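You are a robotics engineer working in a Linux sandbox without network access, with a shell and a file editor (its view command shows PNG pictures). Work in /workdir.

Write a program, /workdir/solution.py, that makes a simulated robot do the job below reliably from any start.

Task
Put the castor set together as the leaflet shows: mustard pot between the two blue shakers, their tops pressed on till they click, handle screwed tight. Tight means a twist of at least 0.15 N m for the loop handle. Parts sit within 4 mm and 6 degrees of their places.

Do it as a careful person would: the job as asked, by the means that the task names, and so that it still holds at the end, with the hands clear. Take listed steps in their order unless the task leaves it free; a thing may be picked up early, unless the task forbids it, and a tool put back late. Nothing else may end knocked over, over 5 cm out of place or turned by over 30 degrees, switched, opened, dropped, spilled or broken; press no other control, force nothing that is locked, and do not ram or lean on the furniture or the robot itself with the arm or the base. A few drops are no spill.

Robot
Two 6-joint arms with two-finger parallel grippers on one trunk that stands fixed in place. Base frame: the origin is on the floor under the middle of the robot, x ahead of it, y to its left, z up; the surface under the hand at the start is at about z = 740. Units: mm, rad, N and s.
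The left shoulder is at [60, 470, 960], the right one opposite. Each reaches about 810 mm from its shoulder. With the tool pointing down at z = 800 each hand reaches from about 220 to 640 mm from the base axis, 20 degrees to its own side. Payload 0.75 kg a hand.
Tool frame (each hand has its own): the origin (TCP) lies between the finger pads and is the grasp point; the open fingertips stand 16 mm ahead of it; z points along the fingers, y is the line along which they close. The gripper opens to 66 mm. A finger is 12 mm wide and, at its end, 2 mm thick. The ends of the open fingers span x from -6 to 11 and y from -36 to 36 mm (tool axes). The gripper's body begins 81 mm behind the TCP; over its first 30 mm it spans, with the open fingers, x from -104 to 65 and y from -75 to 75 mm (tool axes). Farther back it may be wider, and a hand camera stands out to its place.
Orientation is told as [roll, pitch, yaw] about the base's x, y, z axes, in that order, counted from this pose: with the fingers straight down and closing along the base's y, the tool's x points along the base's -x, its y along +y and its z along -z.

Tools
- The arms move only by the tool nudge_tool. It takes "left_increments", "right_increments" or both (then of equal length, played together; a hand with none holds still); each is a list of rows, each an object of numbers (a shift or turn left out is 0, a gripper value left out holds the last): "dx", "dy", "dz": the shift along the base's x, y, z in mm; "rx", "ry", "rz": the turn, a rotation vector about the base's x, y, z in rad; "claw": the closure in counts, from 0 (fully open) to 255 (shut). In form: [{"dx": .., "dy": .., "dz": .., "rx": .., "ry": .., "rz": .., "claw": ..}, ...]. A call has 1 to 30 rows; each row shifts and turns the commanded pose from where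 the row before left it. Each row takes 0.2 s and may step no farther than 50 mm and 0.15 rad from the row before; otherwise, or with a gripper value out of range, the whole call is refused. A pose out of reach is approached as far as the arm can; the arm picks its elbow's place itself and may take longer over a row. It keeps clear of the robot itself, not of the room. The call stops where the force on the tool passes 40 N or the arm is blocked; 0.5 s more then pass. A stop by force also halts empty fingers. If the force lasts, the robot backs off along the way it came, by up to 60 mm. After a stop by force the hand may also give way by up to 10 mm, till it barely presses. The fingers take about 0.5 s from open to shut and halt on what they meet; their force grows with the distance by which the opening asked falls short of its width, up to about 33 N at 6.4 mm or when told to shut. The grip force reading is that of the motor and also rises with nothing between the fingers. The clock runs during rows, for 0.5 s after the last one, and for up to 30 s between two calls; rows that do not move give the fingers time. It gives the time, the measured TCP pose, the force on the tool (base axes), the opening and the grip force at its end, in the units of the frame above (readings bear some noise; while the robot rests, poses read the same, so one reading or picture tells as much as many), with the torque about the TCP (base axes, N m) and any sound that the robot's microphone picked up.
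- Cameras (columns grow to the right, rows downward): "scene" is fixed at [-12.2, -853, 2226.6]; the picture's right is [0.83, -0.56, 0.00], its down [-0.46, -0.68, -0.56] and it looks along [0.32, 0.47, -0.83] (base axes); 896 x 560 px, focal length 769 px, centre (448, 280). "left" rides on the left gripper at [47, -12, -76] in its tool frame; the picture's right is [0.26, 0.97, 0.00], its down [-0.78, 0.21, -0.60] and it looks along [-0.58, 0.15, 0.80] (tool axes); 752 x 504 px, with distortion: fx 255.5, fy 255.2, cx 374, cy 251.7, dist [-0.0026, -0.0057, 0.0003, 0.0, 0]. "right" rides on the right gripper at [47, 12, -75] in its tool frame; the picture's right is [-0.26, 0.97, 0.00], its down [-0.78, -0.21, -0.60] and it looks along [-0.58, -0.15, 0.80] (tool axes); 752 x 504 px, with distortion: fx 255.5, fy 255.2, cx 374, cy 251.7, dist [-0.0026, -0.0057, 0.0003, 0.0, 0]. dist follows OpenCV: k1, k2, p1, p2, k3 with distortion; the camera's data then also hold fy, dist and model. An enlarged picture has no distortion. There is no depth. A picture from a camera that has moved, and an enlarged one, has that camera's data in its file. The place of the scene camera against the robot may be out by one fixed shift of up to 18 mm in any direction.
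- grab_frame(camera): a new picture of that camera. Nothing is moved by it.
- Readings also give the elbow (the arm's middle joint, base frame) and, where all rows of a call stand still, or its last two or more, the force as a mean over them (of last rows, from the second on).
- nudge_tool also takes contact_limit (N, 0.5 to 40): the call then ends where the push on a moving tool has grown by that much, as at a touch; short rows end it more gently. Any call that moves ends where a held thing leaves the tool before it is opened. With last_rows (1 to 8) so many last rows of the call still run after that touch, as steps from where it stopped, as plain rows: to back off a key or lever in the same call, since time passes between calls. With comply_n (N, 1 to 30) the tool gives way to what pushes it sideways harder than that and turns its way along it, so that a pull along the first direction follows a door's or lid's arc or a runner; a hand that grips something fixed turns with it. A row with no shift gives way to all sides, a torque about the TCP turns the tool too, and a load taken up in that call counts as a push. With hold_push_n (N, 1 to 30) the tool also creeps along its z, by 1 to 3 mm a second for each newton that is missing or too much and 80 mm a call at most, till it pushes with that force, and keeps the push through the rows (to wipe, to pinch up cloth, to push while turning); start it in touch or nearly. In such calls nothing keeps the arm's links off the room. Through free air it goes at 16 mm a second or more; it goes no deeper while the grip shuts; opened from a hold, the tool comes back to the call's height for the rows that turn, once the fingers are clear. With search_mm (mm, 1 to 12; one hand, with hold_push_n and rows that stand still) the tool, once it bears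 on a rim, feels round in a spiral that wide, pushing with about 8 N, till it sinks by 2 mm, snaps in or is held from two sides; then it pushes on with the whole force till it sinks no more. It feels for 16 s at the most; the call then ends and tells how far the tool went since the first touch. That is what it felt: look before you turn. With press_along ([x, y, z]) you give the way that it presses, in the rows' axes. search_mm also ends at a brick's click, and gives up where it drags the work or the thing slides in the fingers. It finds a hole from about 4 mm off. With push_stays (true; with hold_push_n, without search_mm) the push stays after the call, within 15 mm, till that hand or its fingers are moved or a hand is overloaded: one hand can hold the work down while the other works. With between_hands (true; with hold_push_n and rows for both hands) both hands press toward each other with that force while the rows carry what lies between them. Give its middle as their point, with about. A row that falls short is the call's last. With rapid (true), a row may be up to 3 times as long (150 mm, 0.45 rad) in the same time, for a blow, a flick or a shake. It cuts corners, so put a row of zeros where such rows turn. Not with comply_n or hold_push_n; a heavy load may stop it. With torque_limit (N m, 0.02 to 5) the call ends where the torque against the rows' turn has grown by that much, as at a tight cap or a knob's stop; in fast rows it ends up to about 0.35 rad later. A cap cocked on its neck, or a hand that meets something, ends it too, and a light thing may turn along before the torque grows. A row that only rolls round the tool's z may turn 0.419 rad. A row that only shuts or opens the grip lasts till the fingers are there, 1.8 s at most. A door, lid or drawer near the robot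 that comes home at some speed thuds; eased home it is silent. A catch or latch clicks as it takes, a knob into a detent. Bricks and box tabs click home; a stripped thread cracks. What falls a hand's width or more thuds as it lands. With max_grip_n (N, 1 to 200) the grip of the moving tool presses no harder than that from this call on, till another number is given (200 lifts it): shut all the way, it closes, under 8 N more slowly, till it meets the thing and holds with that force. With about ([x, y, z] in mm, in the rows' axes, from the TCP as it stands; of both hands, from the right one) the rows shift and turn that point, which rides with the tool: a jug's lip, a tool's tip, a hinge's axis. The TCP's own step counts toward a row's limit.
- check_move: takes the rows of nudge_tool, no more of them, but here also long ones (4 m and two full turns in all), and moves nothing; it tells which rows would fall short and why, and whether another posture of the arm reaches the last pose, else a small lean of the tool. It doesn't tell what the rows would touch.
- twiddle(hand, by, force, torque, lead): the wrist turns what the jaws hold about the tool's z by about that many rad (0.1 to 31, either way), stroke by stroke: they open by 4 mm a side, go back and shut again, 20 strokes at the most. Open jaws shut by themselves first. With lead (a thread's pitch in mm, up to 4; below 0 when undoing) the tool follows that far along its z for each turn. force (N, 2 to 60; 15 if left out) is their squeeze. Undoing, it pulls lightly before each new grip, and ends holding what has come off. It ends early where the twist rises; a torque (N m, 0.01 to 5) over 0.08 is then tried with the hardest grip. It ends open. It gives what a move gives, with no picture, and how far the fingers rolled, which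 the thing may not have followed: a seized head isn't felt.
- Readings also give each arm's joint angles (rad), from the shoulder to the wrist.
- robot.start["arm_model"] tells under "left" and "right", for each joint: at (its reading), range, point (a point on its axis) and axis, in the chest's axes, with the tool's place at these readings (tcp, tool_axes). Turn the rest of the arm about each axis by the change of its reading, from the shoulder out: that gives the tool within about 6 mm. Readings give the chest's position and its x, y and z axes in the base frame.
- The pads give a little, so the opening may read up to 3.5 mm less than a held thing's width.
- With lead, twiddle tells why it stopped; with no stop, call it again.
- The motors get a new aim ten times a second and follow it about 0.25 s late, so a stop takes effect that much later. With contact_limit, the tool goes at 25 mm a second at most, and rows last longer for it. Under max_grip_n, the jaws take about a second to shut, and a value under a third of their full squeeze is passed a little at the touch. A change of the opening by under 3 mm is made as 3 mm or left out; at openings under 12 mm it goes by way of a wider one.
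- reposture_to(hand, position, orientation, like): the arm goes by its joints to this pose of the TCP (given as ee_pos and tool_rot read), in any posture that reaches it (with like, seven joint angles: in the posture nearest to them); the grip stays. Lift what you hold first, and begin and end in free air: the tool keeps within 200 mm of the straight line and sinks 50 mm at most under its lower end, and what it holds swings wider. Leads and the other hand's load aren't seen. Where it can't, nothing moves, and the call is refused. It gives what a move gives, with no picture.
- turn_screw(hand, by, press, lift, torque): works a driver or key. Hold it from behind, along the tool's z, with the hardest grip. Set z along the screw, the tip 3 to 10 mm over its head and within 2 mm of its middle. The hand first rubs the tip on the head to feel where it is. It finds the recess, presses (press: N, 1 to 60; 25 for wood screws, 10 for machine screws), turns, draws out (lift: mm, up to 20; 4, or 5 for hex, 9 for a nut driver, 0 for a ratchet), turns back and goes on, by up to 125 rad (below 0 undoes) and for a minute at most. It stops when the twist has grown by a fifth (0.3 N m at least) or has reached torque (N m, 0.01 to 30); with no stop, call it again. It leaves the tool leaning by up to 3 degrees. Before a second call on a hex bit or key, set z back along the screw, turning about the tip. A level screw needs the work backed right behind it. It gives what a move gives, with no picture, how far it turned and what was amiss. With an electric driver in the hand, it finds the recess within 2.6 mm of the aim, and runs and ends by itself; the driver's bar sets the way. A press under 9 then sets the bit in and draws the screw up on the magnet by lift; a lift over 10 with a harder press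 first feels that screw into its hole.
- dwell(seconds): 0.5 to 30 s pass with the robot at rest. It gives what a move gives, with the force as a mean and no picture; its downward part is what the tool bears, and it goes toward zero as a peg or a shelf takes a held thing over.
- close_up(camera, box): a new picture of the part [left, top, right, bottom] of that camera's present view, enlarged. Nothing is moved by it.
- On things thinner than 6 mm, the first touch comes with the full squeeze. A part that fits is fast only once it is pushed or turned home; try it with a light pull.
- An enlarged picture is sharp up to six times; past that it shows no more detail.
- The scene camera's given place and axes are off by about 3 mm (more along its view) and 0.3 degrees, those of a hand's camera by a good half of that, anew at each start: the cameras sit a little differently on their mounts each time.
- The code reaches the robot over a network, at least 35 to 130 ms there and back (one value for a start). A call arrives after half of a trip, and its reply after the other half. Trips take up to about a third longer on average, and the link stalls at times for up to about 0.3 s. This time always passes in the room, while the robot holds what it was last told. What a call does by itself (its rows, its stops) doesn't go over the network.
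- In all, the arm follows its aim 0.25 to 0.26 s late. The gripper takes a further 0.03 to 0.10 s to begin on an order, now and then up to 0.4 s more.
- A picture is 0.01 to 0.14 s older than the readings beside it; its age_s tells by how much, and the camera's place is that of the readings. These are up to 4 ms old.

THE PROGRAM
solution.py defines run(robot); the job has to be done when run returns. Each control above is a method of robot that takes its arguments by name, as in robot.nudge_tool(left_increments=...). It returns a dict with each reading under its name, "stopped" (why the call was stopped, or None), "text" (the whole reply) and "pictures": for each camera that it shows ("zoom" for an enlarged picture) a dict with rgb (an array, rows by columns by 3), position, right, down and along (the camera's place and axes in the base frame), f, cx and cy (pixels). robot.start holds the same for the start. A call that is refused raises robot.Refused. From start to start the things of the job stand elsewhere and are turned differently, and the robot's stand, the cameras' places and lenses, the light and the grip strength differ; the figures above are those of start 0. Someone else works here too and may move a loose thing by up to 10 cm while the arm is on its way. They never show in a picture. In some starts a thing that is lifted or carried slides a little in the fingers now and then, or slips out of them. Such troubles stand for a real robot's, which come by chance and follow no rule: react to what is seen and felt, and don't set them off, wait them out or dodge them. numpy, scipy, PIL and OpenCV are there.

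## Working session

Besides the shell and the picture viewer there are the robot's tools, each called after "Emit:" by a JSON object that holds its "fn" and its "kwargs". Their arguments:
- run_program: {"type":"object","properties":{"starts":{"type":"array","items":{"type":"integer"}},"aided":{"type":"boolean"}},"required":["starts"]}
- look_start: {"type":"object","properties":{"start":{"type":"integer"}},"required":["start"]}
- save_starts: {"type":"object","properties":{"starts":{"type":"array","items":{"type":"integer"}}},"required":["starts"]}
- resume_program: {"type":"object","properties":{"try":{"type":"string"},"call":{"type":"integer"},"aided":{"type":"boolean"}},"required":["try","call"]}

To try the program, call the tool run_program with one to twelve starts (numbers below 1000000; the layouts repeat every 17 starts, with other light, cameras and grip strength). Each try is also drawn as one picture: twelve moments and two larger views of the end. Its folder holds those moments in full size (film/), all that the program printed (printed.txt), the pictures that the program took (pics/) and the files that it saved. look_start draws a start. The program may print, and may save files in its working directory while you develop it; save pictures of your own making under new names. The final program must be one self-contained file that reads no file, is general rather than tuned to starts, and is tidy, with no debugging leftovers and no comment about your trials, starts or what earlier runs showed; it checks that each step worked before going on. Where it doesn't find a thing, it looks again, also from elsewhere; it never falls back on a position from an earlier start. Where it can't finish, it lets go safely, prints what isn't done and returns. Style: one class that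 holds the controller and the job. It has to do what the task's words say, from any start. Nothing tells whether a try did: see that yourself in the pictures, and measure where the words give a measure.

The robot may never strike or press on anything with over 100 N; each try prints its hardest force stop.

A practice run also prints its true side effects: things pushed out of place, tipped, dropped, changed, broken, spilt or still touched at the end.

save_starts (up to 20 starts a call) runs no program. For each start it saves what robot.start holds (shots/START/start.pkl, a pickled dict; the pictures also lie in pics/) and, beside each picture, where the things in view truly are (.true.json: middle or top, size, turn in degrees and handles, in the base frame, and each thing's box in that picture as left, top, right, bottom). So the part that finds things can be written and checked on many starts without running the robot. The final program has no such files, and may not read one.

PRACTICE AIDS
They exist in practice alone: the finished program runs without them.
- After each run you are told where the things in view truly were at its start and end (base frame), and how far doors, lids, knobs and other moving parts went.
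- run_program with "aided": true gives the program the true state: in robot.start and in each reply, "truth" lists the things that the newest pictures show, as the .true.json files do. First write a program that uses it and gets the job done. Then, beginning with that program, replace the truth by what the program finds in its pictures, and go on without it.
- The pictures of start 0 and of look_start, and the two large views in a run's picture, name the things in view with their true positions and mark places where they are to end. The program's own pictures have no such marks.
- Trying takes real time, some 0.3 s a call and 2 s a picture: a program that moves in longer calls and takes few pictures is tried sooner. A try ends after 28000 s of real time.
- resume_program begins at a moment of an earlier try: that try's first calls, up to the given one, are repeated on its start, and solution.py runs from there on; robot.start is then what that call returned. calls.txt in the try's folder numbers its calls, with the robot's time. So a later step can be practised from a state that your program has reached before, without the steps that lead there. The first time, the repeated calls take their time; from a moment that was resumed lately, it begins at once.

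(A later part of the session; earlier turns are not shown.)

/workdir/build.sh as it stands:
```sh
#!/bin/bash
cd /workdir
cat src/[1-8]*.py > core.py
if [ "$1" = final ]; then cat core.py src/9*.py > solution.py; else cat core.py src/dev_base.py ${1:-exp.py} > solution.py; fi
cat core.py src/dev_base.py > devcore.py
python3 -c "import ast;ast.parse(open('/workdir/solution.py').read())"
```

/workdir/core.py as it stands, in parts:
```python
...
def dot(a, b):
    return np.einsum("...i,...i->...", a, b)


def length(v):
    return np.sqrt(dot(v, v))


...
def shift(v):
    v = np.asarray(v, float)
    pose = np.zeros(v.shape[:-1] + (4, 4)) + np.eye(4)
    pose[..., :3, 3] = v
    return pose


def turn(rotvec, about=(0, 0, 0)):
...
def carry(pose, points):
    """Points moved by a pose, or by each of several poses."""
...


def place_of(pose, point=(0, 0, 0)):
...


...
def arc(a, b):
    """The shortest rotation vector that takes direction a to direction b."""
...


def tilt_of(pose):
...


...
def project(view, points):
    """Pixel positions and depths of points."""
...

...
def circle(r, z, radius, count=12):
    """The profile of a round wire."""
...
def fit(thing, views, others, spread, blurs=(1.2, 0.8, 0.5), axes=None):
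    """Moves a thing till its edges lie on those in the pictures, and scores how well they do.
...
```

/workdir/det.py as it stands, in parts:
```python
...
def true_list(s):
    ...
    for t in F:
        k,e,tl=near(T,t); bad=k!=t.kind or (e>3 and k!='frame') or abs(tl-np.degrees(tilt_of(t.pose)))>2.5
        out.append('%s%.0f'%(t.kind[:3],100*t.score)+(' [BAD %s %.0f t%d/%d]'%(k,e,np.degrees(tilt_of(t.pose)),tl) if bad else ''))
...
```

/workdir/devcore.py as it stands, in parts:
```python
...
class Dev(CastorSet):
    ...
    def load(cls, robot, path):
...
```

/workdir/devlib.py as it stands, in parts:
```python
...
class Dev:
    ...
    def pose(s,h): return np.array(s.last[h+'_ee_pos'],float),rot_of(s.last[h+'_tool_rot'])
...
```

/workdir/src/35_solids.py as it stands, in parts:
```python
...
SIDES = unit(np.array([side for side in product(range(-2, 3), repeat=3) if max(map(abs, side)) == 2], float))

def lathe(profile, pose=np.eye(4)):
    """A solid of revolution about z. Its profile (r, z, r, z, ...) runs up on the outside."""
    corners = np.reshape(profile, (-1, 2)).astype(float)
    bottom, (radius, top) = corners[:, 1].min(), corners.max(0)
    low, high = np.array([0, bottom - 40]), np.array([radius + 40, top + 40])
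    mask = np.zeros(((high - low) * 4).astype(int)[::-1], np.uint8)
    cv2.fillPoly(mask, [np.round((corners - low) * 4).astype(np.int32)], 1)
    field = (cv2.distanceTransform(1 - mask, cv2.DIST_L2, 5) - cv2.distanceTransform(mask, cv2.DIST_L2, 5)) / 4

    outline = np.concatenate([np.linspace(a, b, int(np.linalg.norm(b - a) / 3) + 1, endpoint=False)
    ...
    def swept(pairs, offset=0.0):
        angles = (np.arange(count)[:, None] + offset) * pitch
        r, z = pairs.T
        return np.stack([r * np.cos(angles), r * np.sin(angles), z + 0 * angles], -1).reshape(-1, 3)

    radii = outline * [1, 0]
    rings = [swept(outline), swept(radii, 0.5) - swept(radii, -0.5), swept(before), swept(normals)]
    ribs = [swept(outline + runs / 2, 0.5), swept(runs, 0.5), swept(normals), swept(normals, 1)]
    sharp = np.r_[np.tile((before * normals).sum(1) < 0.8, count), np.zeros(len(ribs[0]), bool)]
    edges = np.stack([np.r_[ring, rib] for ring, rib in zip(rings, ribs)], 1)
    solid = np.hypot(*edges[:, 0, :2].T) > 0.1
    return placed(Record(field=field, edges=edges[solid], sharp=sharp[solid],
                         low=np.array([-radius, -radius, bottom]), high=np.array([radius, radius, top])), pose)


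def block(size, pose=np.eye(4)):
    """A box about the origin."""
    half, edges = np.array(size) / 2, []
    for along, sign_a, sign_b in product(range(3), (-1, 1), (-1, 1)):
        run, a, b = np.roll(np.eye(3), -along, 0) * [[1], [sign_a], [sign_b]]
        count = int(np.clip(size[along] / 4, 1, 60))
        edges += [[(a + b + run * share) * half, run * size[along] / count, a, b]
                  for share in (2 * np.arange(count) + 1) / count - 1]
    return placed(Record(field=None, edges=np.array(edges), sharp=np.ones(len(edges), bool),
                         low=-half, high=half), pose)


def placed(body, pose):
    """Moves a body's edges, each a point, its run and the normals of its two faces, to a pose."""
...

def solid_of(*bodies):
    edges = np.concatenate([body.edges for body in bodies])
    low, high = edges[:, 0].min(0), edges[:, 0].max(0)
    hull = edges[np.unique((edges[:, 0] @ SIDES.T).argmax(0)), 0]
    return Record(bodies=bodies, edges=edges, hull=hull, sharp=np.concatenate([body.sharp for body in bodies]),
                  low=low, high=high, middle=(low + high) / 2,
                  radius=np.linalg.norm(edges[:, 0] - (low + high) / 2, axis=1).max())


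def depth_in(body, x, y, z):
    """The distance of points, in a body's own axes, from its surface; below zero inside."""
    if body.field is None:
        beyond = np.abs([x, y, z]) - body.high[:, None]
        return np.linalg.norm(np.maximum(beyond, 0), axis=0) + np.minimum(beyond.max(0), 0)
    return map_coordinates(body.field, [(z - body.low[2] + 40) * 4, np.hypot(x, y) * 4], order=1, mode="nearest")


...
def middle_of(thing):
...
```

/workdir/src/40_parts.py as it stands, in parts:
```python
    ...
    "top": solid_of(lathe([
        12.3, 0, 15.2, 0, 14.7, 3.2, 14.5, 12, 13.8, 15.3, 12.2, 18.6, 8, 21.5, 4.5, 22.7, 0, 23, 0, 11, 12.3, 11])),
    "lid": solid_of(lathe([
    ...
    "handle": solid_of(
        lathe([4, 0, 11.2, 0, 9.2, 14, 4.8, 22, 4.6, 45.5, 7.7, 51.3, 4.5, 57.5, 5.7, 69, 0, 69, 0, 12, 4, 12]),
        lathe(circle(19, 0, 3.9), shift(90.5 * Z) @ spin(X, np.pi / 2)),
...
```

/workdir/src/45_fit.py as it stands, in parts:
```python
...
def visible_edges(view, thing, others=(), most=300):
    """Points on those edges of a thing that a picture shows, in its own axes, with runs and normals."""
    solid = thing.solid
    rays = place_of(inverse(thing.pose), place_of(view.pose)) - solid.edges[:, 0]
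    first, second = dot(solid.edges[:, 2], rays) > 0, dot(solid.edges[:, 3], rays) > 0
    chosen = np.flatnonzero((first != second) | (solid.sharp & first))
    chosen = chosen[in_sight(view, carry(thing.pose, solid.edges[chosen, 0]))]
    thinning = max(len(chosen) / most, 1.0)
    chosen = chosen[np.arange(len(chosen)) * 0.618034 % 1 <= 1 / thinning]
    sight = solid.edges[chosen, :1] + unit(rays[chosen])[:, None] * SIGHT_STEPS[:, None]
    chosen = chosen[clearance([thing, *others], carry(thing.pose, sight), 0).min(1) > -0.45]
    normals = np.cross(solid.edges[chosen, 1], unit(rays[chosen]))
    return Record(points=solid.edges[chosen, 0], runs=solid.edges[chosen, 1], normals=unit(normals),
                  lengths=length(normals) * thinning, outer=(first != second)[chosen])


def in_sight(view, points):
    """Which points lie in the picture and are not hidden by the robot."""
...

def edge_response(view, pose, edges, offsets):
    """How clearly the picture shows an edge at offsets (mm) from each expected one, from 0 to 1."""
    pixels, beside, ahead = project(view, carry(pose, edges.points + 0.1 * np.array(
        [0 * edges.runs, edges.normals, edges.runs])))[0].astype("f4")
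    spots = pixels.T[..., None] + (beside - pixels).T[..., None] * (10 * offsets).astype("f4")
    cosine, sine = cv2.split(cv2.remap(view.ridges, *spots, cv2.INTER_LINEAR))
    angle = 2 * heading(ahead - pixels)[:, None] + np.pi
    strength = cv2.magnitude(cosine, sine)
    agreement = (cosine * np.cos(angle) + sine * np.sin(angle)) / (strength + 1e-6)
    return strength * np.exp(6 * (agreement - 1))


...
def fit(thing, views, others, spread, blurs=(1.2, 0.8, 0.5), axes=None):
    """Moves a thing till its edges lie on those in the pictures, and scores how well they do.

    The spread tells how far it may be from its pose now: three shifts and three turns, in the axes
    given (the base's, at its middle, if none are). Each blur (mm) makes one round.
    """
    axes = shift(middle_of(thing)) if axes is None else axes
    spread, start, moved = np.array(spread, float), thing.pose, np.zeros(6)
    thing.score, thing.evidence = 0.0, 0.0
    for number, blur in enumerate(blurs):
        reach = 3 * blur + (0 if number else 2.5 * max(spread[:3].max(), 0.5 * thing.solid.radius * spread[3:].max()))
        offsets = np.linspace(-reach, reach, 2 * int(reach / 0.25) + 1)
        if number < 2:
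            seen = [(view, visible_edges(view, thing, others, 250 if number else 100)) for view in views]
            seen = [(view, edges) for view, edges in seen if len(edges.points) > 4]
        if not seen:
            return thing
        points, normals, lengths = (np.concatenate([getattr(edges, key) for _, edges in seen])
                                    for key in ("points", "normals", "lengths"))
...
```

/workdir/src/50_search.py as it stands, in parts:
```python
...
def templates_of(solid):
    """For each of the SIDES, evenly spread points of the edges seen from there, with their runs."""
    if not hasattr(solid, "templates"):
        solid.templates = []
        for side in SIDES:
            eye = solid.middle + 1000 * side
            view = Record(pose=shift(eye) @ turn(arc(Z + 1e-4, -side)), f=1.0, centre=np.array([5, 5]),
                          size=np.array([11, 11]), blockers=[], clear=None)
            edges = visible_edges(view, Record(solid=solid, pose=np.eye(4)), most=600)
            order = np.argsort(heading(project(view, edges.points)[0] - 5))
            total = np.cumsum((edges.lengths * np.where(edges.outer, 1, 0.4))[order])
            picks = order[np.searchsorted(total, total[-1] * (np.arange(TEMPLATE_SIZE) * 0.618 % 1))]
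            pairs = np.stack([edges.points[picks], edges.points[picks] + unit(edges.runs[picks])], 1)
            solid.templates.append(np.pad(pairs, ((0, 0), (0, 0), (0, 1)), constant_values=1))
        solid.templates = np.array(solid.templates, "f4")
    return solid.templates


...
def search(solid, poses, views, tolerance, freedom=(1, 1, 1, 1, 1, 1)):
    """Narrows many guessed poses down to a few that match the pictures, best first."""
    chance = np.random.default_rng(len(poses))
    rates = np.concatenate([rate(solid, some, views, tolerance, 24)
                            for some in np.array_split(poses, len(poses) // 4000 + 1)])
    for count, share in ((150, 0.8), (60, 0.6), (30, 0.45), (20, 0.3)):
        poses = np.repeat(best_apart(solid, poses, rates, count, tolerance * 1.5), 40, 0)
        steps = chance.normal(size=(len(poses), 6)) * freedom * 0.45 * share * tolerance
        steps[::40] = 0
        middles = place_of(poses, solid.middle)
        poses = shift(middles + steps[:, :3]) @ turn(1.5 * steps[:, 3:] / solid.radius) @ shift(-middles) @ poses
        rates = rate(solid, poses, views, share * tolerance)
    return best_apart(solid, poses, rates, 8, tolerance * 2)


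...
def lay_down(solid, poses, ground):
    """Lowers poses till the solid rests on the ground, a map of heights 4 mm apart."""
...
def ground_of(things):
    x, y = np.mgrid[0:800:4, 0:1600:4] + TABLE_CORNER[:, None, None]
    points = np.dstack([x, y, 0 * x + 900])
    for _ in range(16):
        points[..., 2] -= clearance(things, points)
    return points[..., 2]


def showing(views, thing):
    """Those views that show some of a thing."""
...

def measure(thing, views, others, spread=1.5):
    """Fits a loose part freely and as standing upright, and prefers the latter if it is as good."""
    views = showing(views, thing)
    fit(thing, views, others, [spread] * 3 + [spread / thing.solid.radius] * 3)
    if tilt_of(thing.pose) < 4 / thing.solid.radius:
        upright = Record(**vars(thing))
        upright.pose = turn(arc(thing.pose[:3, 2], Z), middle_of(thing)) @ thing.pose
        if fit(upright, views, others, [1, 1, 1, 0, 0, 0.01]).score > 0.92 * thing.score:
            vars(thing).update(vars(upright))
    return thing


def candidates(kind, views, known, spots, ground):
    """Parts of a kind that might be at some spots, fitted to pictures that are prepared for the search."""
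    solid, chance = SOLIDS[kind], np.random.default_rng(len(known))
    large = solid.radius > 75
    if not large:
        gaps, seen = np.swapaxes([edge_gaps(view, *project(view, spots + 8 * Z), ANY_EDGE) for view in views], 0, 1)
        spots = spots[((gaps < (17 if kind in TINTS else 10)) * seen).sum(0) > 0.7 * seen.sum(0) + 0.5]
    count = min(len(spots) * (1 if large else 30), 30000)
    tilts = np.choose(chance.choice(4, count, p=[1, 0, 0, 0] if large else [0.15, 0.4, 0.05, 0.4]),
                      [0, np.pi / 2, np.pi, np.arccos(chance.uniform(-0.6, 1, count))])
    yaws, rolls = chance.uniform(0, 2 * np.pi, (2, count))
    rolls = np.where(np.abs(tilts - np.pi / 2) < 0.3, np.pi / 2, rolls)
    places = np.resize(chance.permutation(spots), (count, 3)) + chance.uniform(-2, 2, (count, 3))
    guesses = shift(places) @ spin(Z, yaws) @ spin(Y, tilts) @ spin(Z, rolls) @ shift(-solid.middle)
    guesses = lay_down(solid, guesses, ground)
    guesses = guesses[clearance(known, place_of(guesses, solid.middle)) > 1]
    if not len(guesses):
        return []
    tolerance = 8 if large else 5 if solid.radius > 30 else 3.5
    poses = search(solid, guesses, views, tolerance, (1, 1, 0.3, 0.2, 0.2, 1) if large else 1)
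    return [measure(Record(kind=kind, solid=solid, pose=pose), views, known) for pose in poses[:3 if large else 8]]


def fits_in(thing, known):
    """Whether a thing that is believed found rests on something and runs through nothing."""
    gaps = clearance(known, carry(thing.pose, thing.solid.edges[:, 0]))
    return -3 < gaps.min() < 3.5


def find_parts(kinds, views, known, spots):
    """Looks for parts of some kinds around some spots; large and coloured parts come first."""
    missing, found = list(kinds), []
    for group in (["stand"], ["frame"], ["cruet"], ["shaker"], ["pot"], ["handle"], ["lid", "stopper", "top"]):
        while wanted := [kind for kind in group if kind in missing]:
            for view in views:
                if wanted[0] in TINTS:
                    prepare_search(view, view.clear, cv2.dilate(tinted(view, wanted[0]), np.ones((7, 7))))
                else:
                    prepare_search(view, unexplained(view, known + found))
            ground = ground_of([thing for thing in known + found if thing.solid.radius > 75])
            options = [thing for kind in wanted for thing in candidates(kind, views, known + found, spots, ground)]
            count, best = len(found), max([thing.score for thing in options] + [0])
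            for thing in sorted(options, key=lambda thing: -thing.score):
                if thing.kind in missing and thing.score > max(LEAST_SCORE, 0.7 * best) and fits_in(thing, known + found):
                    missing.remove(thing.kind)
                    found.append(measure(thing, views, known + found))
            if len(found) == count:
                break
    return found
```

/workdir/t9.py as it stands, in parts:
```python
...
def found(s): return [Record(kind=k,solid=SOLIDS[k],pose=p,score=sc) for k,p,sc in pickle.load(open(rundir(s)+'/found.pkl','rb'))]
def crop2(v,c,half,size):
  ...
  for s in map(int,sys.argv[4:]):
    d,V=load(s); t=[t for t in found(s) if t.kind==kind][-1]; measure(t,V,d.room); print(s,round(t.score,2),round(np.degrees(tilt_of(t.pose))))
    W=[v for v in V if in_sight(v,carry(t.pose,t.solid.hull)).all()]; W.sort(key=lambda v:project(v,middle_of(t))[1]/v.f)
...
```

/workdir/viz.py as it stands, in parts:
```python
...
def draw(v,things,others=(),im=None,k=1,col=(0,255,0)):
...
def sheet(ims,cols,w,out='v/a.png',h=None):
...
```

View /workdir/v/a.png

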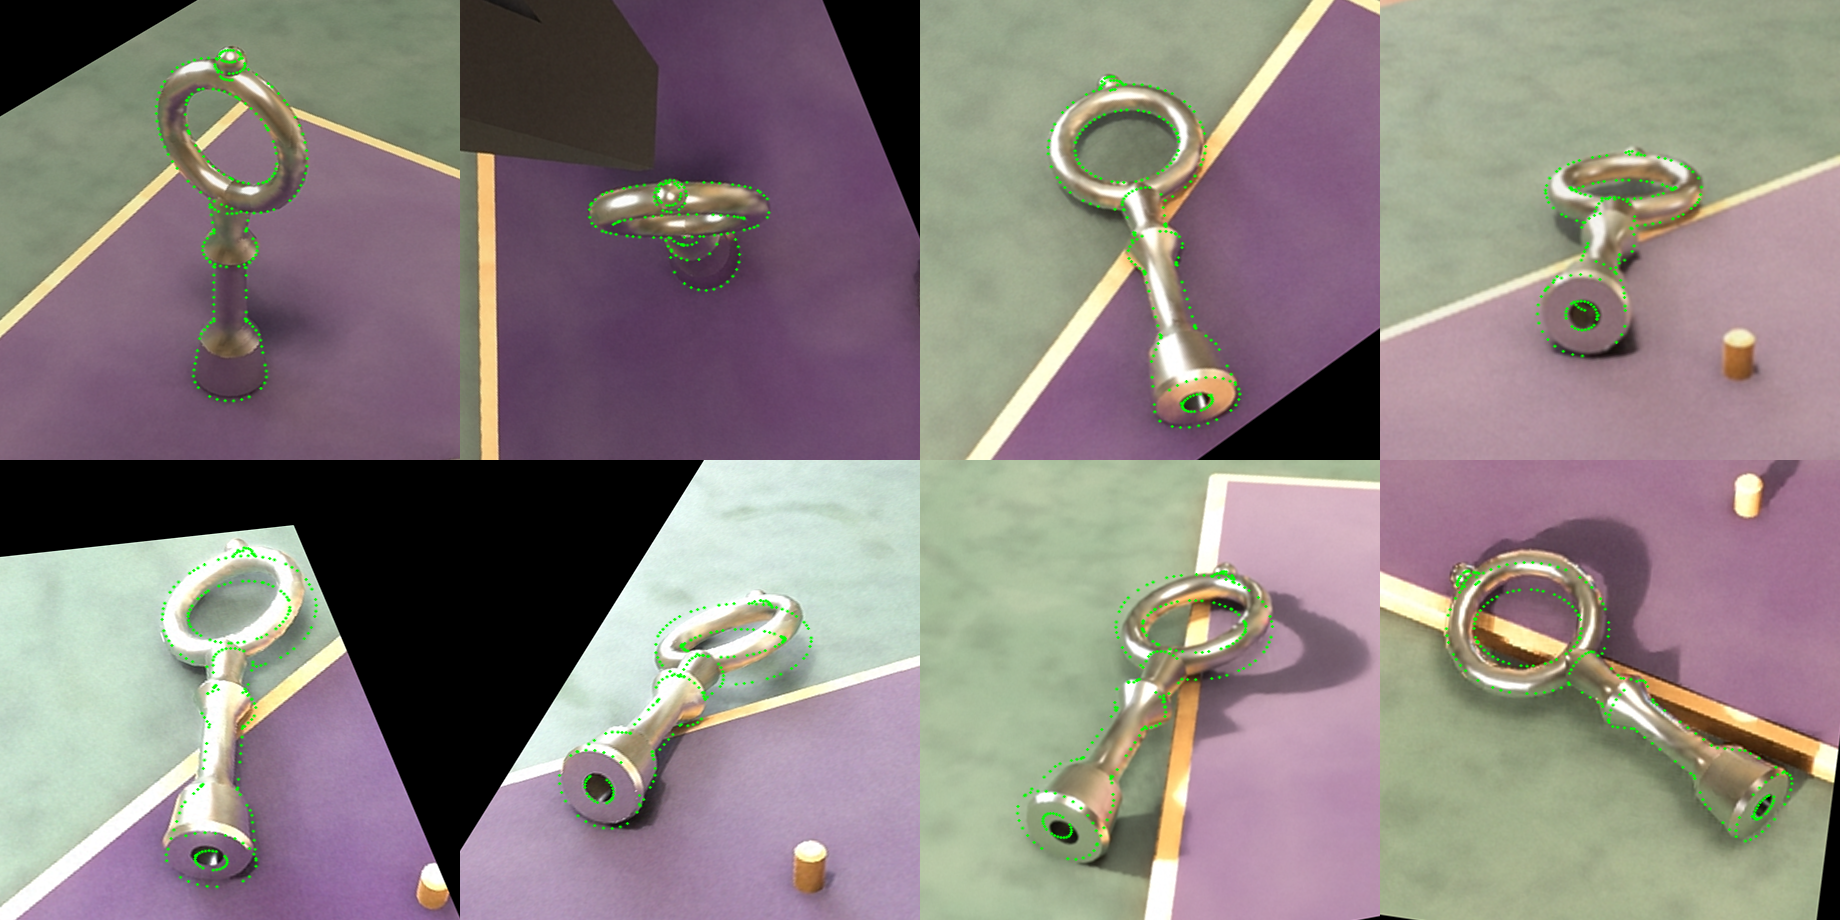

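```bash
cd /workdir; python3 - <<'E'
s=open('src/35_solids.py').read()
a=s.index('def solid_of'); b=s.index('def depth_in')
s=s[:a]+'''def solid_of(*bodies):
    """A solid of several bodies. Its turns tell by what angle about each axis its outline moves 1 mm."""
    edges = np.concatenate([body.edges for body in bodies])
    hull = edges[np.unique((edges[:, 0] @ SIDES.T).argmax(0)), 0]
    low, high = hull.min(0), hull.max(0)
    spokes = hull - (low + high) / 2
    is_round = len(bodies) == 1 and bodies[0].field is not None
    return Record(bodies=bodies, edges=edges, sharp=np.concatenate([body.sharp for body in bodies]),
                  hull=hull, low=low, high=high, middle=(low + high) / 2, radius=length(spokes).max(),
                  turns=[1, 1, not is_round] / length(np.cross(spokes[:, None], np.eye(3))).max(0))


'''+s[b:]
open('src/35_solids.py','w').write(s)
s=open('src/45_fit.py').read()
s=s.replace("given (the base's, at its middle, if none are)","given (its own, at its middle, if none are)").replace("axes = shift(middle_of(thing)) if axes","axes = thing.pose @ shift(thing.solid.middle) if axes")
s=s.replace("max(spread[:3].max(), 0.5 * thing.solid.radius * spread[3:].max())","max(spread[:3].max(), 0.5 * thing.solid.radius * spread[3:5].max())")
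open('src/45_fit.py','w').write(s)
s=open('src/50_search.py').read()
s=s.replace('''        middles = place_of(poses, solid.middle)
        poses = shift(middles + steps[:, :3]) @ turn(1.5 * steps[:, 3:] / solid.radius) @ shift(-middles) @ poses
''','''        poses = poses @ shift(steps[:, :3]) @ turn(1.5 * steps[:, 3:] * solid.turns, solid.middle)
''')
s=s.replace("[spread] * 3 + [spread / thing.solid.radius] * 3)","spread * np.r_[1, 1, 1, thing.solid.turns])")
s=s.replace("[1, 1, 1, 0, 0, 0.01]).score > 0.92","[1, 1, 1, 0, 0, thing.solid.turns[2]]).score > 0.9")
s=s.replace("    return -3 < gaps.min() < 3.5","    return -3 < gaps.min() < 3.5 and np.median(gaps) > 3")
s=s.replace("rolls = np.where(np.abs(tilts - np.pi / 2) < 0.3, np.pi / 2, rolls)","rolls = np.where(np.abs(tilts - np.pi / 2) < 0.3, np.pi / 2 + 0.5 * np.sin(rolls), rolls)")
open('src/50_search.py','w').write(s)
s=open('src/40_parts.py').read()
s=s.replace("lathe([4, 0, 11.2, 0, 9.2, 14,","lathe([3.8, 0, 9.8, 0, 11, 1.5, 9.2, 14,").replace("0, 12, 4, 12])","0, 12, 3.8, 12])")
open('src/40_parts.py','w').write(s)
E
./build.sh; export OMP_NUM_THREADS=1 OPENBLAS_NUM_THREADS=1; (python3 det.py 0 2 4 6 8 10 12 14 16 > o1.txt 2>&1 & python3 det.py 1 3 5 7 9 11 13 15 > o2.txt 2>&1; wait); cat o1.txt o2.txt; python3 t9.py top 22 2 9 13 15 2
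```

```text
0 n 13 37s [-6. -3.  0.] sta53 fra59 cru60 cru47 sha50 sha53 pot55 han38 top40 [BAD handle 32 t0/94] sto36 top33 lid35 sto34 [BAD stopper 5 t0/0]
2 n 13 34s [-3. -0.  1.] sta43 fra49 cru57 cru47 sha53 sha47 pot59 han33 lid40 sto38 sto36 top29 top25 [BAD top 5 t0/0]
4 n 13 27s [-0.  6. -0.] sta54 fra48 cru66 [BAD cruet 3 t0/0] cru40 [BAD cruet 3 t89/90] sha52 sha48 pot55 han33 [BAD handle 4 t93/94] sto46 [BAD stopper 4 t0/0] top37 top37 sto34 lid33
6 n 13 26s [ 6. -2.  1.] sta46 fra48 cru57 cru51 sha56 sha55 pot64 han37 lid45 sto38 sto37 top37 top36
8 n 13 37s [-1. -5. -0.] sta50 fra55 cru65 cru56 sha59 sha54 pot63 han31 [BAD handle 4 t95/96] lid47 sto42 sto36 top38 [BAD top 1 t6/0] top29
10 n 13 32s [-1.  6. -0.] sta58 fra51 cru62 cru54 sha57 sha57 pot71 han31 [BAD handle 6 t93/93] lid51 sto44 sto41 top33 [BAD top 2 t12/0] top32
12 n 13 28s [ 0. -6.  1.] sta46 fra47 cru58 [BAD cruet 3 t89/90] cru48 sha51 sha52 pot52 han38 [BAD handle 4 t94/94] top43 [BAD handle 27 t17/94] sto41 lid38 [BAD lid 9 t0/0] sto30 [BAD stopper 6 t0/0] top27
14 n 13 32s [ 4. -4. -0.] sta37 fra46 cru52 cru45 sha42 sha41 pot53 han35 lid42 sto36 sto32 top31 [BAD top 3 t0/0] top29
16 n 13 32s [ 5. -1.  0.] sta51 fra44 cru57 cru53 sha58 sha54 pot60 han28 lid51 sto44 sto38 top34 top31
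1 n 10 35s [ 0. -5.  0.] sta50 fra56 cru61 cru51 sha46 sha45 pot56 han39 [BAD handle 5 t95/94] lid43 top38 [BAD handle 26 t14/94]
3 n 13 35s [1. 2. 0.] sta49 fra52 cru58 cru56 sha51 sha50 pot61 han39 lid52 sto43 sto42 top37 [BAD top 3 t2/0] top29
5 n 12 34s [1. 3. 1.] sta46 fra49 cru56 cru55 sha54 sha50 pot64 han40 [BAD handle 4 t93/94] top37 [BAD handle 38 t24/94] lid38 sto37 top35
7 n 13 33s [1. 2. 0.] sta47 fra40 cru71 cru55 sha49 sha50 pot72 han31 [BAD handle 4 t96/94] lid39 sto38 top32 top31 sto45
9 n 13 35s [-3. -1.  1.] sta56 fra62 cru66 cru61 sha64 sha58 pot69 han44 [BAD handle 4 t0/0] sto51 sto47 top41 lid42 top32
11 n 13 27s [ 2. -3. -0.] sta45 fra49 cru57 cru44 sha48 sha48 pot63 han27 [BAD handle 3 t96/94] sto40 top32 lid31 [BAD handle 34 t6/94] top28 sto40
13 n 13 35s [1. 3. 0.] sta48 fra46 cru49 cru47 sha48 sha43 pot51 han31 lid40 top34 [BAD top 4 t0/0] top30 sto29 sto26 [BAD stopper 3 t0/0]
15 n 13 38s [5. 3. 1.] sta50 fra49 cru62 cru52 sha58 sha56 pot57 han26 sto45 lid42 top30 top24 [BAD top 3 t14/0] sto29 [BAD stopper 2 t85/89]
9 0.32 0
13 0.3 0
15 0.24 16
2 0.25 0
```

View /workdir/v/a.png

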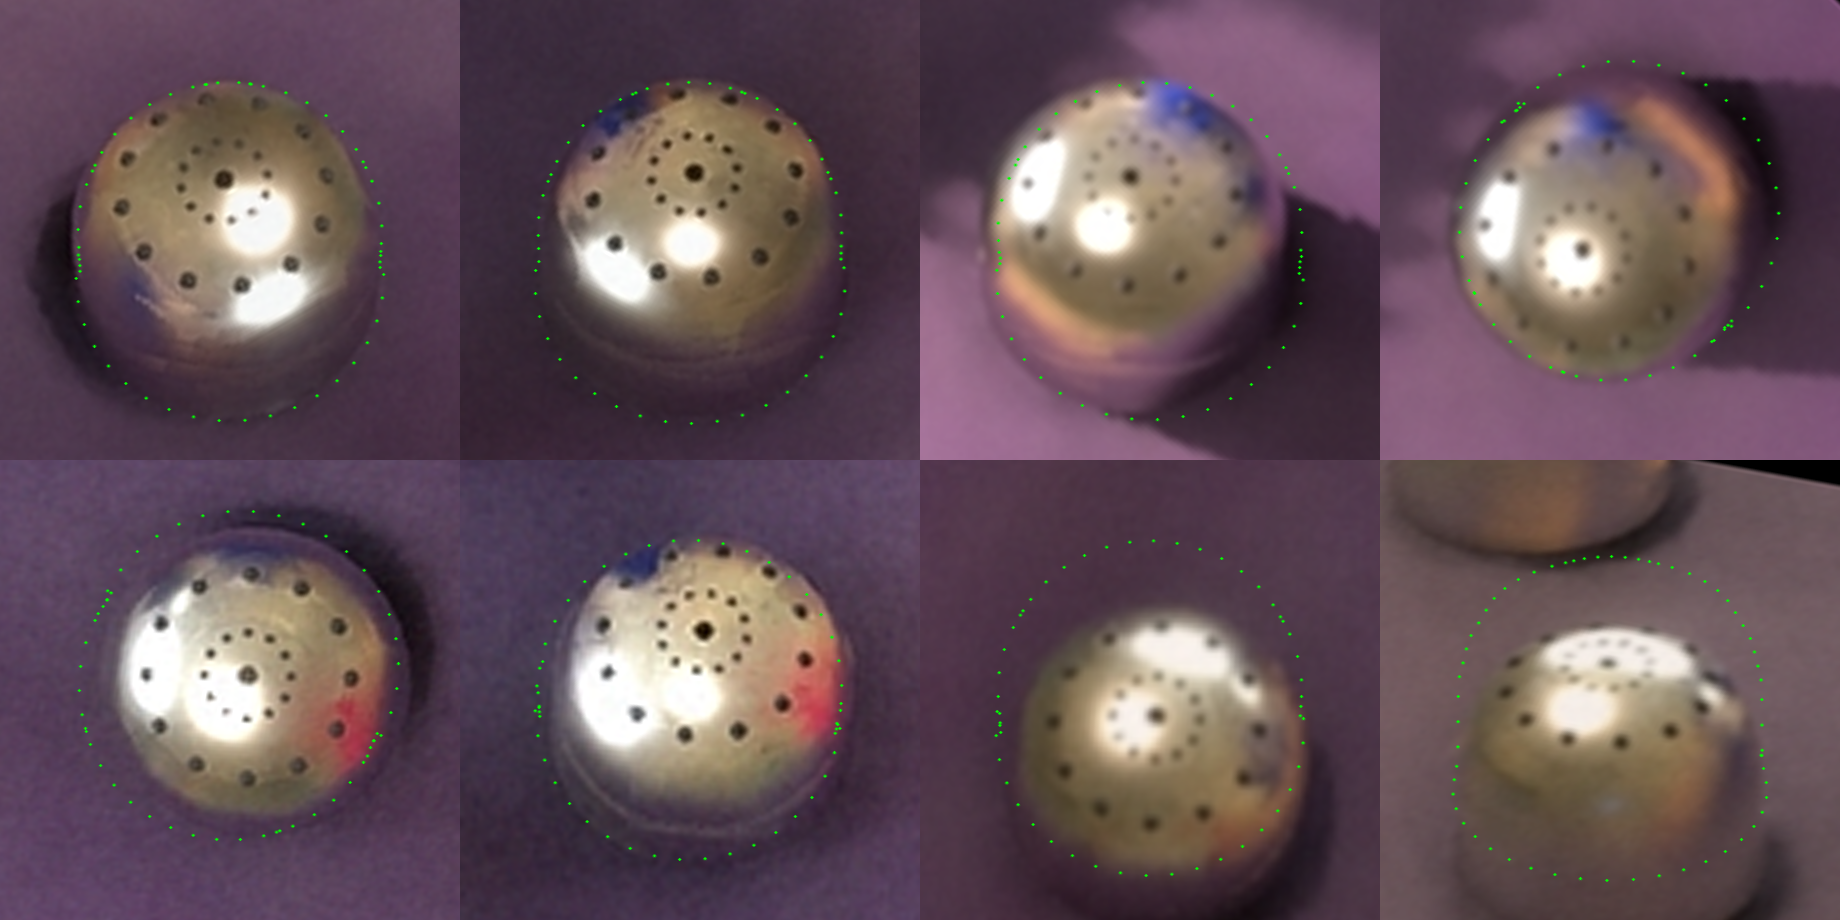

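```bash
cd /workdir; python3 - <<'E'
s=open('src/45_fit.py').read()
s=s.replace('''def edge_response(view, pose, edges, offsets):''','''def dot_gaps(view):
    """Maps how many pixels each one is from the nearest small dark dot."""
    if not hasattr(view, "dots"):
        grey, blobs = np.log(cv2.cvtColor(view.rgb, cv2.COLOR_RGB2GRAY).astype("f4") + 20), 0
        for size in (1.3, 2.6):
            soft = cv2.GaussianBlur(grey, (0, 0), size)
            xx, yy, xy = (cv2.Sobel(soft, -1, *order) * size ** 2 / 4 for order in ((2, 0), (0, 2), (1, 1)))
            blobs = np.maximum(blobs, (xx + yy) / 2 - 1.5 * cv2.magnitude((xx - yy) / 2, xy))
        peaks = (blobs > 0.018) & (blobs == cv2.dilate(blobs, np.ones((5, 5))))
        view.dots = cv2.distanceTransform((~peaks).astype(np.uint8), cv2.DIST_L2, 5)
    return view.dots


def edge_response(view, pose, edges, offsets):''')
s=s.replace('''    return strength * np.exp(6 * (agreement - 1))
''','''    response = strength * np.exp(6 * (agreement - 1))
    if edges.dotted.any():
        gaps = cv2.remap(dot_gaps(view), *spots, cv2.INTER_LINEAR, borderValue=99)
        gaps /= 10 * length(beside - pixels)[:, None]
        response[edges.dotted] = 1 / (1 + np.square(gaps[edges.dotted] / 1.3))
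    return response
''')
s=s.replace("outer=(first != second)[chosen])","outer=(first != second)[chosen],\n                  dotted=solid.dotted[chosen])")
open('src/45_fit.py','w').write(s)
E
./build.sh; cat > t10.py <<'E'
from t9 import *
ims=[]
for s in map(int,sys.argv[1:]):
    d,V=load(s); t=[t for t in found(s) if t.kind=='top'][-1]
    W=[v for v in V if in_sight(v,carry(t.pose,t.solid.hull)).all()]
    for v in W[:6]:
        p,dep=project(v,middle_of(t)); h=int(26*v.f/dep); x,y=p.astype(int); k=300/(2*h)
        M=np.array([[k,0,-(x-h)*k],[0,k,-(y-h)*k]]); im=cv2.warpAffine(v.rgb,M,(300,300),flags=cv2.INTER_CUBIC)
        for r,c in zip(*np.nonzero(dot_gaps(v)==0)): cv2.circle(im,(int((c-x+h)*k),int((r-y+h)*k)),2,(0,255,0),-1)
        cv2.putText(im,'%.2f'%(dep/v.f),(4,20),0,.6,(255,255,0)); ims.append(im)
sheet(ims,6,300)
E
python3 t10.py 9 13 15 2
```

```text
(no output)
```

View /workdir/v/a.png

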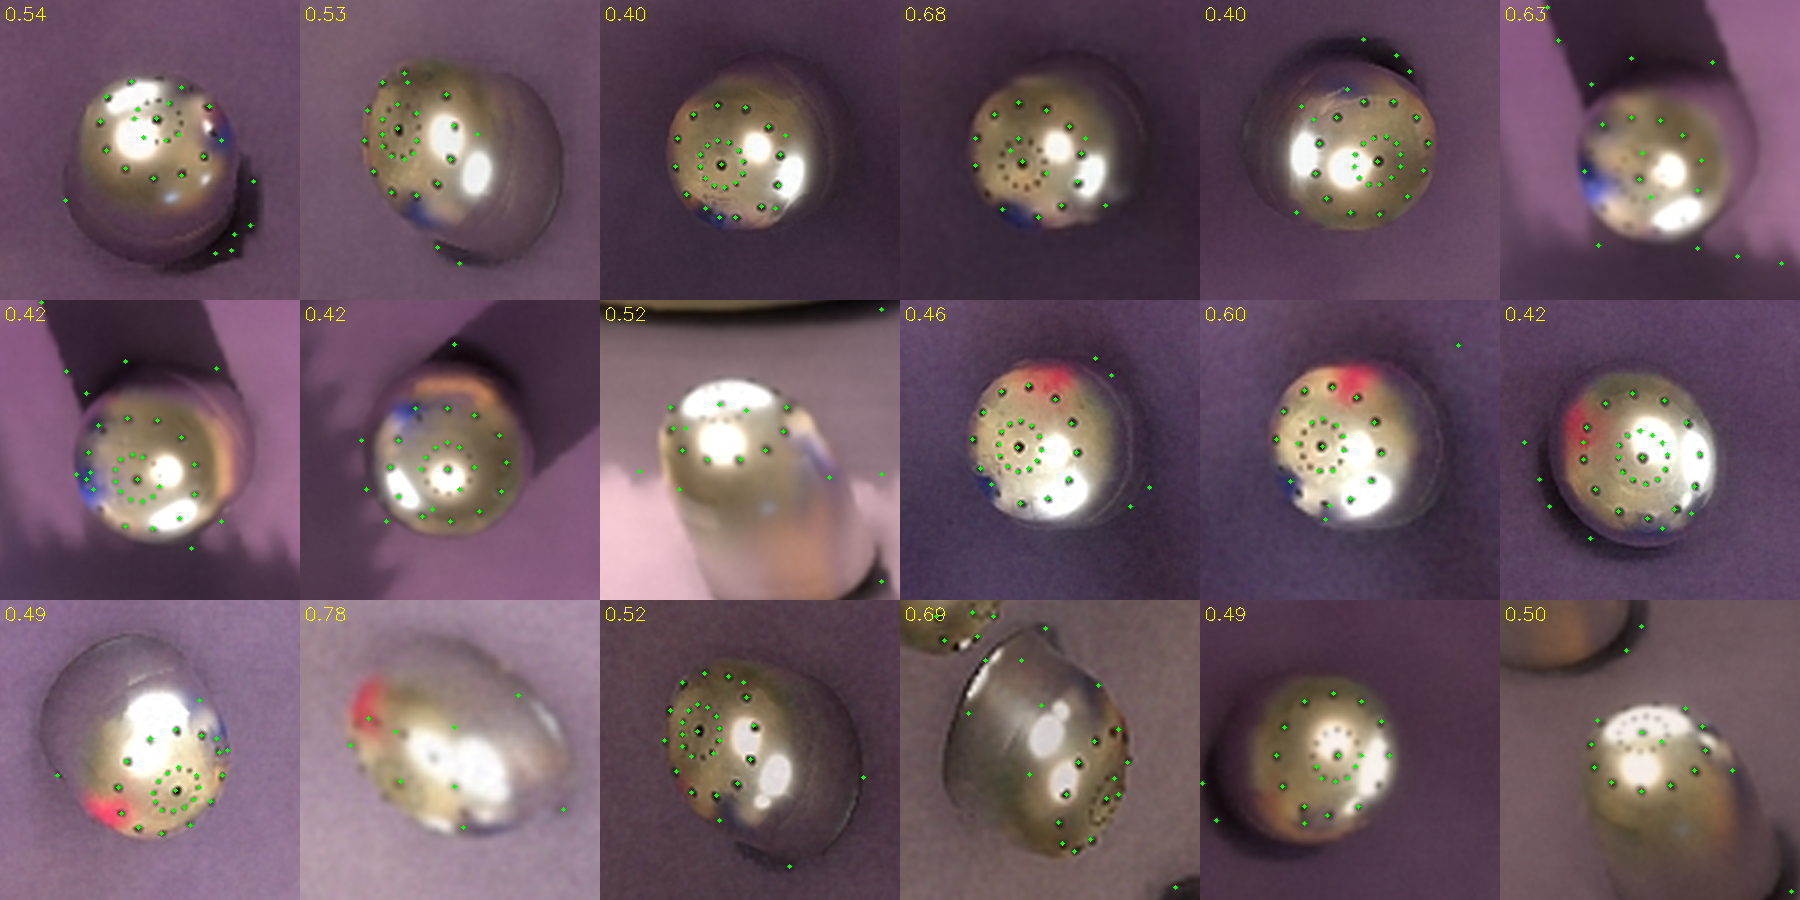

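```bash
cd /workdir; python3 - <<'E'
s=open('src/35_solids.py').read()
s=s.replace('''def lathe(profile, pose=np.eye(4)):
    """A solid of revolution about z. Its profile (r, z, r, z, ...) runs up on the outside."""''','''def lathe(profile, pose=np.eye(4), dots=()):
    """A body of revolution about z. Its profile (r, z, r, z, ...) runs up on the outside.

    The dots, each as r, z and the surface's slope there, are rings of small dark holes.
    """''')
a=s.index('    sharp = np.r_[np.tile'); b=s.index('def block')
s=s[:a]+'''    r, z, slope = np.reshape(dots, (-1, 3)).T
    faces, widths = swept(np.c_[np.sin(slope), np.cos(slope)]), np.c_[r + 3, 0 * r]
    dotted = [swept(np.c_[r, z]), swept(widths, 0.5) - swept(widths, -0.5), faces, faces]
    edges = np.stack([np.concatenate(parts) for parts in zip(rings, ribs, dotted)], 1)
    styles = np.r_[np.tile(np.where(dot(before, normals) < 0.8, SHARP, SMOOTH), count),
                   [SMOOTH] * len(ribs[0]), [DOTTED] * len(faces)]
    solid = np.hypot(*edges[:, 0, :2].T) > 0.1
    return placed(Record(field=field, edges=edges[solid], styles=styles[solid],
                         low=np.array([-radius, -radius, bottom]), high=np.array([radius, radius, top])), pose)


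'''+s[b:]
s=s.replace("sharp=np.ones(len(edges), bool)","styles=np.full(len(edges), SHARP)").replace("sharp=np.concatenate([body.sharp for body in bodies])","styles=np.concatenate([body.styles for body in bodies])")
s=s.replace("SIDES = ","SMOOTH, SHARP, DOTTED = range(3)\nSIDES = ",1)
open('src/35_solids.py','w').write(s)
s=open('src/45_fit.py').read()
s=s.replace("(solid.sharp & first)","((solid.styles != SMOOTH) & first)").replace("dotted=solid.dotted[chosen]","dotted=solid.styles[chosen] == DOTTED")
open('src/45_fit.py','w').write(s)
E
./build.sh; cat > t10.py <<'E'
from t9 import *
from scipy.optimize import minimize
def pts(p,g):
    a=np.arange(12)*np.pi/6+p[2]
    return np.r_[[[0,0,g[0]]]*3,np.c_[g[1]*np.cos(a),g[1]*np.sin(a),0*a+g[2]],np.c_[g[3]*np.cos(a),g[3]*np.sin(a),0*a+g[4]]]+[p[0],p[1],749]
for s in map(int,sys.argv[1:]):
    d,V=load(s)
    for t in [t for t in found(s) if t.kind=='top']:
        W=[v for v in V if in_sight(v,carry(t.pose,t.solid.hull)).all()]
        def cost(p,g):
            P=pts(p,g); c=0
            for v in W:
                px,dep=project(v,P); c+=np.mean(1/(1+(map_coordinates(dot_gaps(v),px.T[::-1],order=1,mode='nearest')*dep/v.f/.7)**2))
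            return -c/len(W)
        g=np.array([23,4.2,22.6,9.9,20.3]); m=middle_of(t)
        best=min(([m[0]+x,m[1]+y,r] for x in np.arange(-4,4.1,.8) for y in np.arange(-4,4.1,.8) for r in np.arange(4)*np.pi/24),key=lambda p:cost(p,g))
        x0=np.r_[best,g]; r=minimize(lambda x:cost(x[:3],x[3:]),x0,method='Nelder-Mead',options=dict(initial_simplex=np.r_[[x0],x0+np.diag([.4,.4,.05,.5,.3,.5,.3,.5])]))
        print(s,len(W),round(r.fun,2),r.x[:2]-m[:2],r.x[3:])
E
python3 t10.py 9 8 6 10 16 4
```

```text
9 3 -0.7 [ 0.15 -0.63] [24.32  4.   23.55  9.73 21.29]
9 5 -0.62 [-0.14 -0.49] [23.28  4.01 23.18  9.74 21.06]
8 4 -0.63 [-0.55  0.81] [22.71  4.06 22.52  9.7  20.34]
8 7 -0.55 [-0.05 -0.52] [22.36  4.08 22.    9.73 19.92]
6 7 -0.55 [ 0.02 -0.25] [23.    4.08 22.98  9.7  20.49]
6 5 -0.56 [ 0.19 -0.37] [23.09  4.04 22.76  9.77 20.42]
10 5 -0.5 [-0.58  1.04] [23.88  3.97 23.55  9.68 19.09]
10 7 -0.58 [-0.3  -0.22] [23.48  4.04 23.38  9.69 20.99]
16 6 -0.52 [-0.19 -0.52] [22.34  4.03 22.39  9.67 20.08]
16 5 -0.48 [-0.43 -0.38] [22.66  4.29 22.61  9.68 20.38]
4 5 -0.42 [-2.04  2.97] [22.32  4.06 22.03  9.69 19.7 ]
4 4 -0.52 [-2.67  3.07] [22.45  4.08 21.83  9.68 19.15]
```

```bash
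cd /workdir; python3 - <<'E'
s=open('src/40_parts.py').read()
s=s.replace("4.5, 22.7, 0, 23, 0, 11, 12.3, 11])),","4.5, 22.5, 0, 22.9, 0, 11, 12.3, 11],\n        dots=[0.15, 22.9, 0, 4.05, 22.6, 0.15, 9.7, 20.4, 0.6])),")
open('src/40_parts.py','w').write(s)
s=open('src/50_search.py').read()
s=s.replace("np.where(edges.outer, 1, 0.4))[order])","np.where(edges.outer, 1, 0.4) * ~edges.dotted)[order])")
s=s.replace("    return points[..., 2]\n","    return cv2.medianBlur(points[..., 2].astype(\"f4\"), 5)\n")
a=s.index('def measure'); b=s.index('def candidates')
s=s[:a]+'''def measure(thing, views, others, ground, spread=1.5):
    """Fits a loose part freely and as standing on the ground, and prefers the latter if it is as good."""
    views = showing(views, thing)
    fit(thing, views, others, spread * np.r_[1, 1, 1, thing.solid.turns])
    if tilt_of(thing.pose) < 8 / thing.solid.radius:
        upright = Record(**vars(thing))
        upright.pose = lay_down(thing.solid, turn([arc(thing.pose[:3, 2], Z)], middle_of(thing)) @ thing.pose, ground)[0]
        if fit(upright, views, others, [2, 2, 0.7, 0, 0, thing.solid.turns[2]]).score > 0.9 * thing.score:
            vars(thing).update(vars(upright))
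    return thing


'''+s[b:]
s=s.replace("pose=pose), views, known) for pose","pose=pose), views, known, ground) for pose").replace("measure(thing, views, known + found))","measure(thing, views, known + found, ground))")
s=s.replace('''    return -3 < gaps.min() < 3.5 and np.median(gaps) > 3''','''    return -3 < gaps.min() < 3.5 and np.median(gaps) > 3''')
open('src/50_search.py','w').write(s)
E
sed -i 's/measure(t,V,d.room)/measure(t,V,d.room,ground_of(d.room))/' t9.py; sed -i "s/(e>3 and k!='frame')/(e>{'frame':15,'handle':6}.get(k,3.5))/" det.py
./build.sh; export OMP_NUM_THREADS=1 OPENBLAS_NUM_THREADS=1; (python3 det.py 0 2 4 6 8 10 12 14 16 > o1.txt 2>&1 & python3 det.py 1 3 5 7 9 11 13 15 > o2.txt 2>&1; wait); cat o1.txt o2.txt
```

```text
0 n 13 37s [-6. -3.  0.] sta54 fra59 cru60 cru47 sha49 sha53 pot56 han36 top51 top49 sto36 lid36 sto31
2 n 13 28s [-3. -0.  1.] sta42 fra46 cru57 cru49 sha53 sha47 pot58 han33 top44 top39 lid39 sto35 sto34 [BAD stopper 5 t0/0]
4 n 13 28s [-0.  6. -0.] sta50 fra47 cru66 cru40 sha53 sha49 pot55 han36 sto45 [BAD stopper 4 t0/0] top44 top44 sto37 lid32
6 n 13 29s [ 6. -2.  1.] sta46 fra48 cru57 cru51 sha55 sha55 pot63 han32 top50 top48 lid46 sto38 sto37
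8 n 13 31s [-1. -5. -0.] sta50 fra55 cru65 cru56 sha60 sha54 pot63 han29 [BAD handle 9 t89/96] top48 lid48 top46 sto42 sto36
10 n 13 30s [-1.  6.  0.] sta58 fra49 cru62 cru54 sha57 sha57 pot71 han27 lid50 top51 top45 sto44 sto41
12 n 13 30s [ 1. -7.  1.] sta47 fra43 cru58 cru48 sha52 sha52 pot52 han30 top42 top41 sto41 lid33 [BAD lid 8 t0/0] sto27 [BAD stopper 5 t0/0]
14 n 13 28s [ 3. -4. -0.] sta38 fra46 cru51 cru45 sha40 sha42 pot53 han33 lid42 top37 top37 sto36 sto32
16 n 13 31s [ 5. -1.  0.] sta52 fra43 cru57 cru53 sha58 sha54 pot60 han28 lid51 top46 top44 sto43 sto38
1 n 13 35s [ 0. -5.  0.] sta51 fra57 cru61 cru53 sha46 sha45 pot53 han39 lid44 top42 top38 sto35 sto30 [BAD stopper 5 t88/89]
3 n 13 32s [1. 2. 0.] sta50 fra52 cru57 cru57 sha51 sha50 pot62 han39 lid52 sto43 sto41 top37 top36
5 n 13 40s [0. 3. 1.] sta49 fra48 cru55 cru56 sha54 sha50 pot64 han40 top44 top40 sto37 sto33 lid36 [BAD handle 39 t2/94]
7 n 13 27s [0. 2. 0.] sta46 fra41 cru72 cru55 sha49 sha50 pot72 han28 top48 top44 sto43 lid41 sto38
9 n 13 30s [-3. -1.  1.] sta56 fra61 cru66 cru62 sha64 sha58 pot68 han44 sto51 top49 top48 sto48 lid41
11 n 13 30s [ 0. -3.  0.] sta44 fra49 cru57 cru44 sha48 sha48 pot63 han26 top46 top46 sto40 sto40 lid30
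13 n 13 35s [1. 3. 0.] sta51 fra46 cru49 cru47 sha47 sha42 pot51 han31 top42 [BAD top 4 t1/0] lid39 top36 sto27 sto24
15 n 13 33s [5. 3. 1.] sta51 fra49 cru63 cru52 sha58 sha57 pot58 han27 sto45 top44 top44 lid41 sto32 [BAD stopper 4 t88/89]
```

```bash
cd /workdir; cat > t11.py <<'E'
from t9 import *
ims=[]
for a in sys.argv[1:]:
    s,i,half=map(int,a.split(':')); d,V=load(s); t=found(s)[i]; T=true_list(s); print(s,t.kind,middle_of(t),min(T,key=lambda x:np.linalg.norm(x[1]-middle_of(t))))
    W=[v for v in V if in_sight(v,carry(t.pose,t.solid.hull)).all()]; W.sort(key=lambda v:project(v,middle_of(t))[1]/v.f)
    row=[draw(crop2(v,middle_of(t),half,300),[t],d.room) for v in W[:6]]
    for im,v in zip(row,W): cv2.putText(im,'%s %d %.2f'%(v.camera,v.n,project(v,middle_of(t))[1]/v.f),(4,20),0,.6,(255,255,0))
    ims+=row+[row[0]*0]*(6-len(row))
sheet(ims,6,300)
E
python3 t11.py 2:12:30 12:12:30 12:11:30 1:12:30 13:12:30
```

```text
2 stopper [ 663.85 -221.45  764.74] ('stopper', array([ 669., -219.,  760.]), 0)
12 stopper [ 551.2  -306.93  767.52] ('stopper', array([ 555., -301.,  769.]), 0)
12 lid [ 398.62 -400.32  755.68] ('lid', array([ 405., -398.,  756.]), 0)
1 stopper [ 483.05 -446.32  747.76] ('stopper', array([ 487., -441.,  749.]), 89)
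13 stopper [ 530.23 -434.79  767.98] ('stopper', array([ 527., -438.,  769.]), 0)
```

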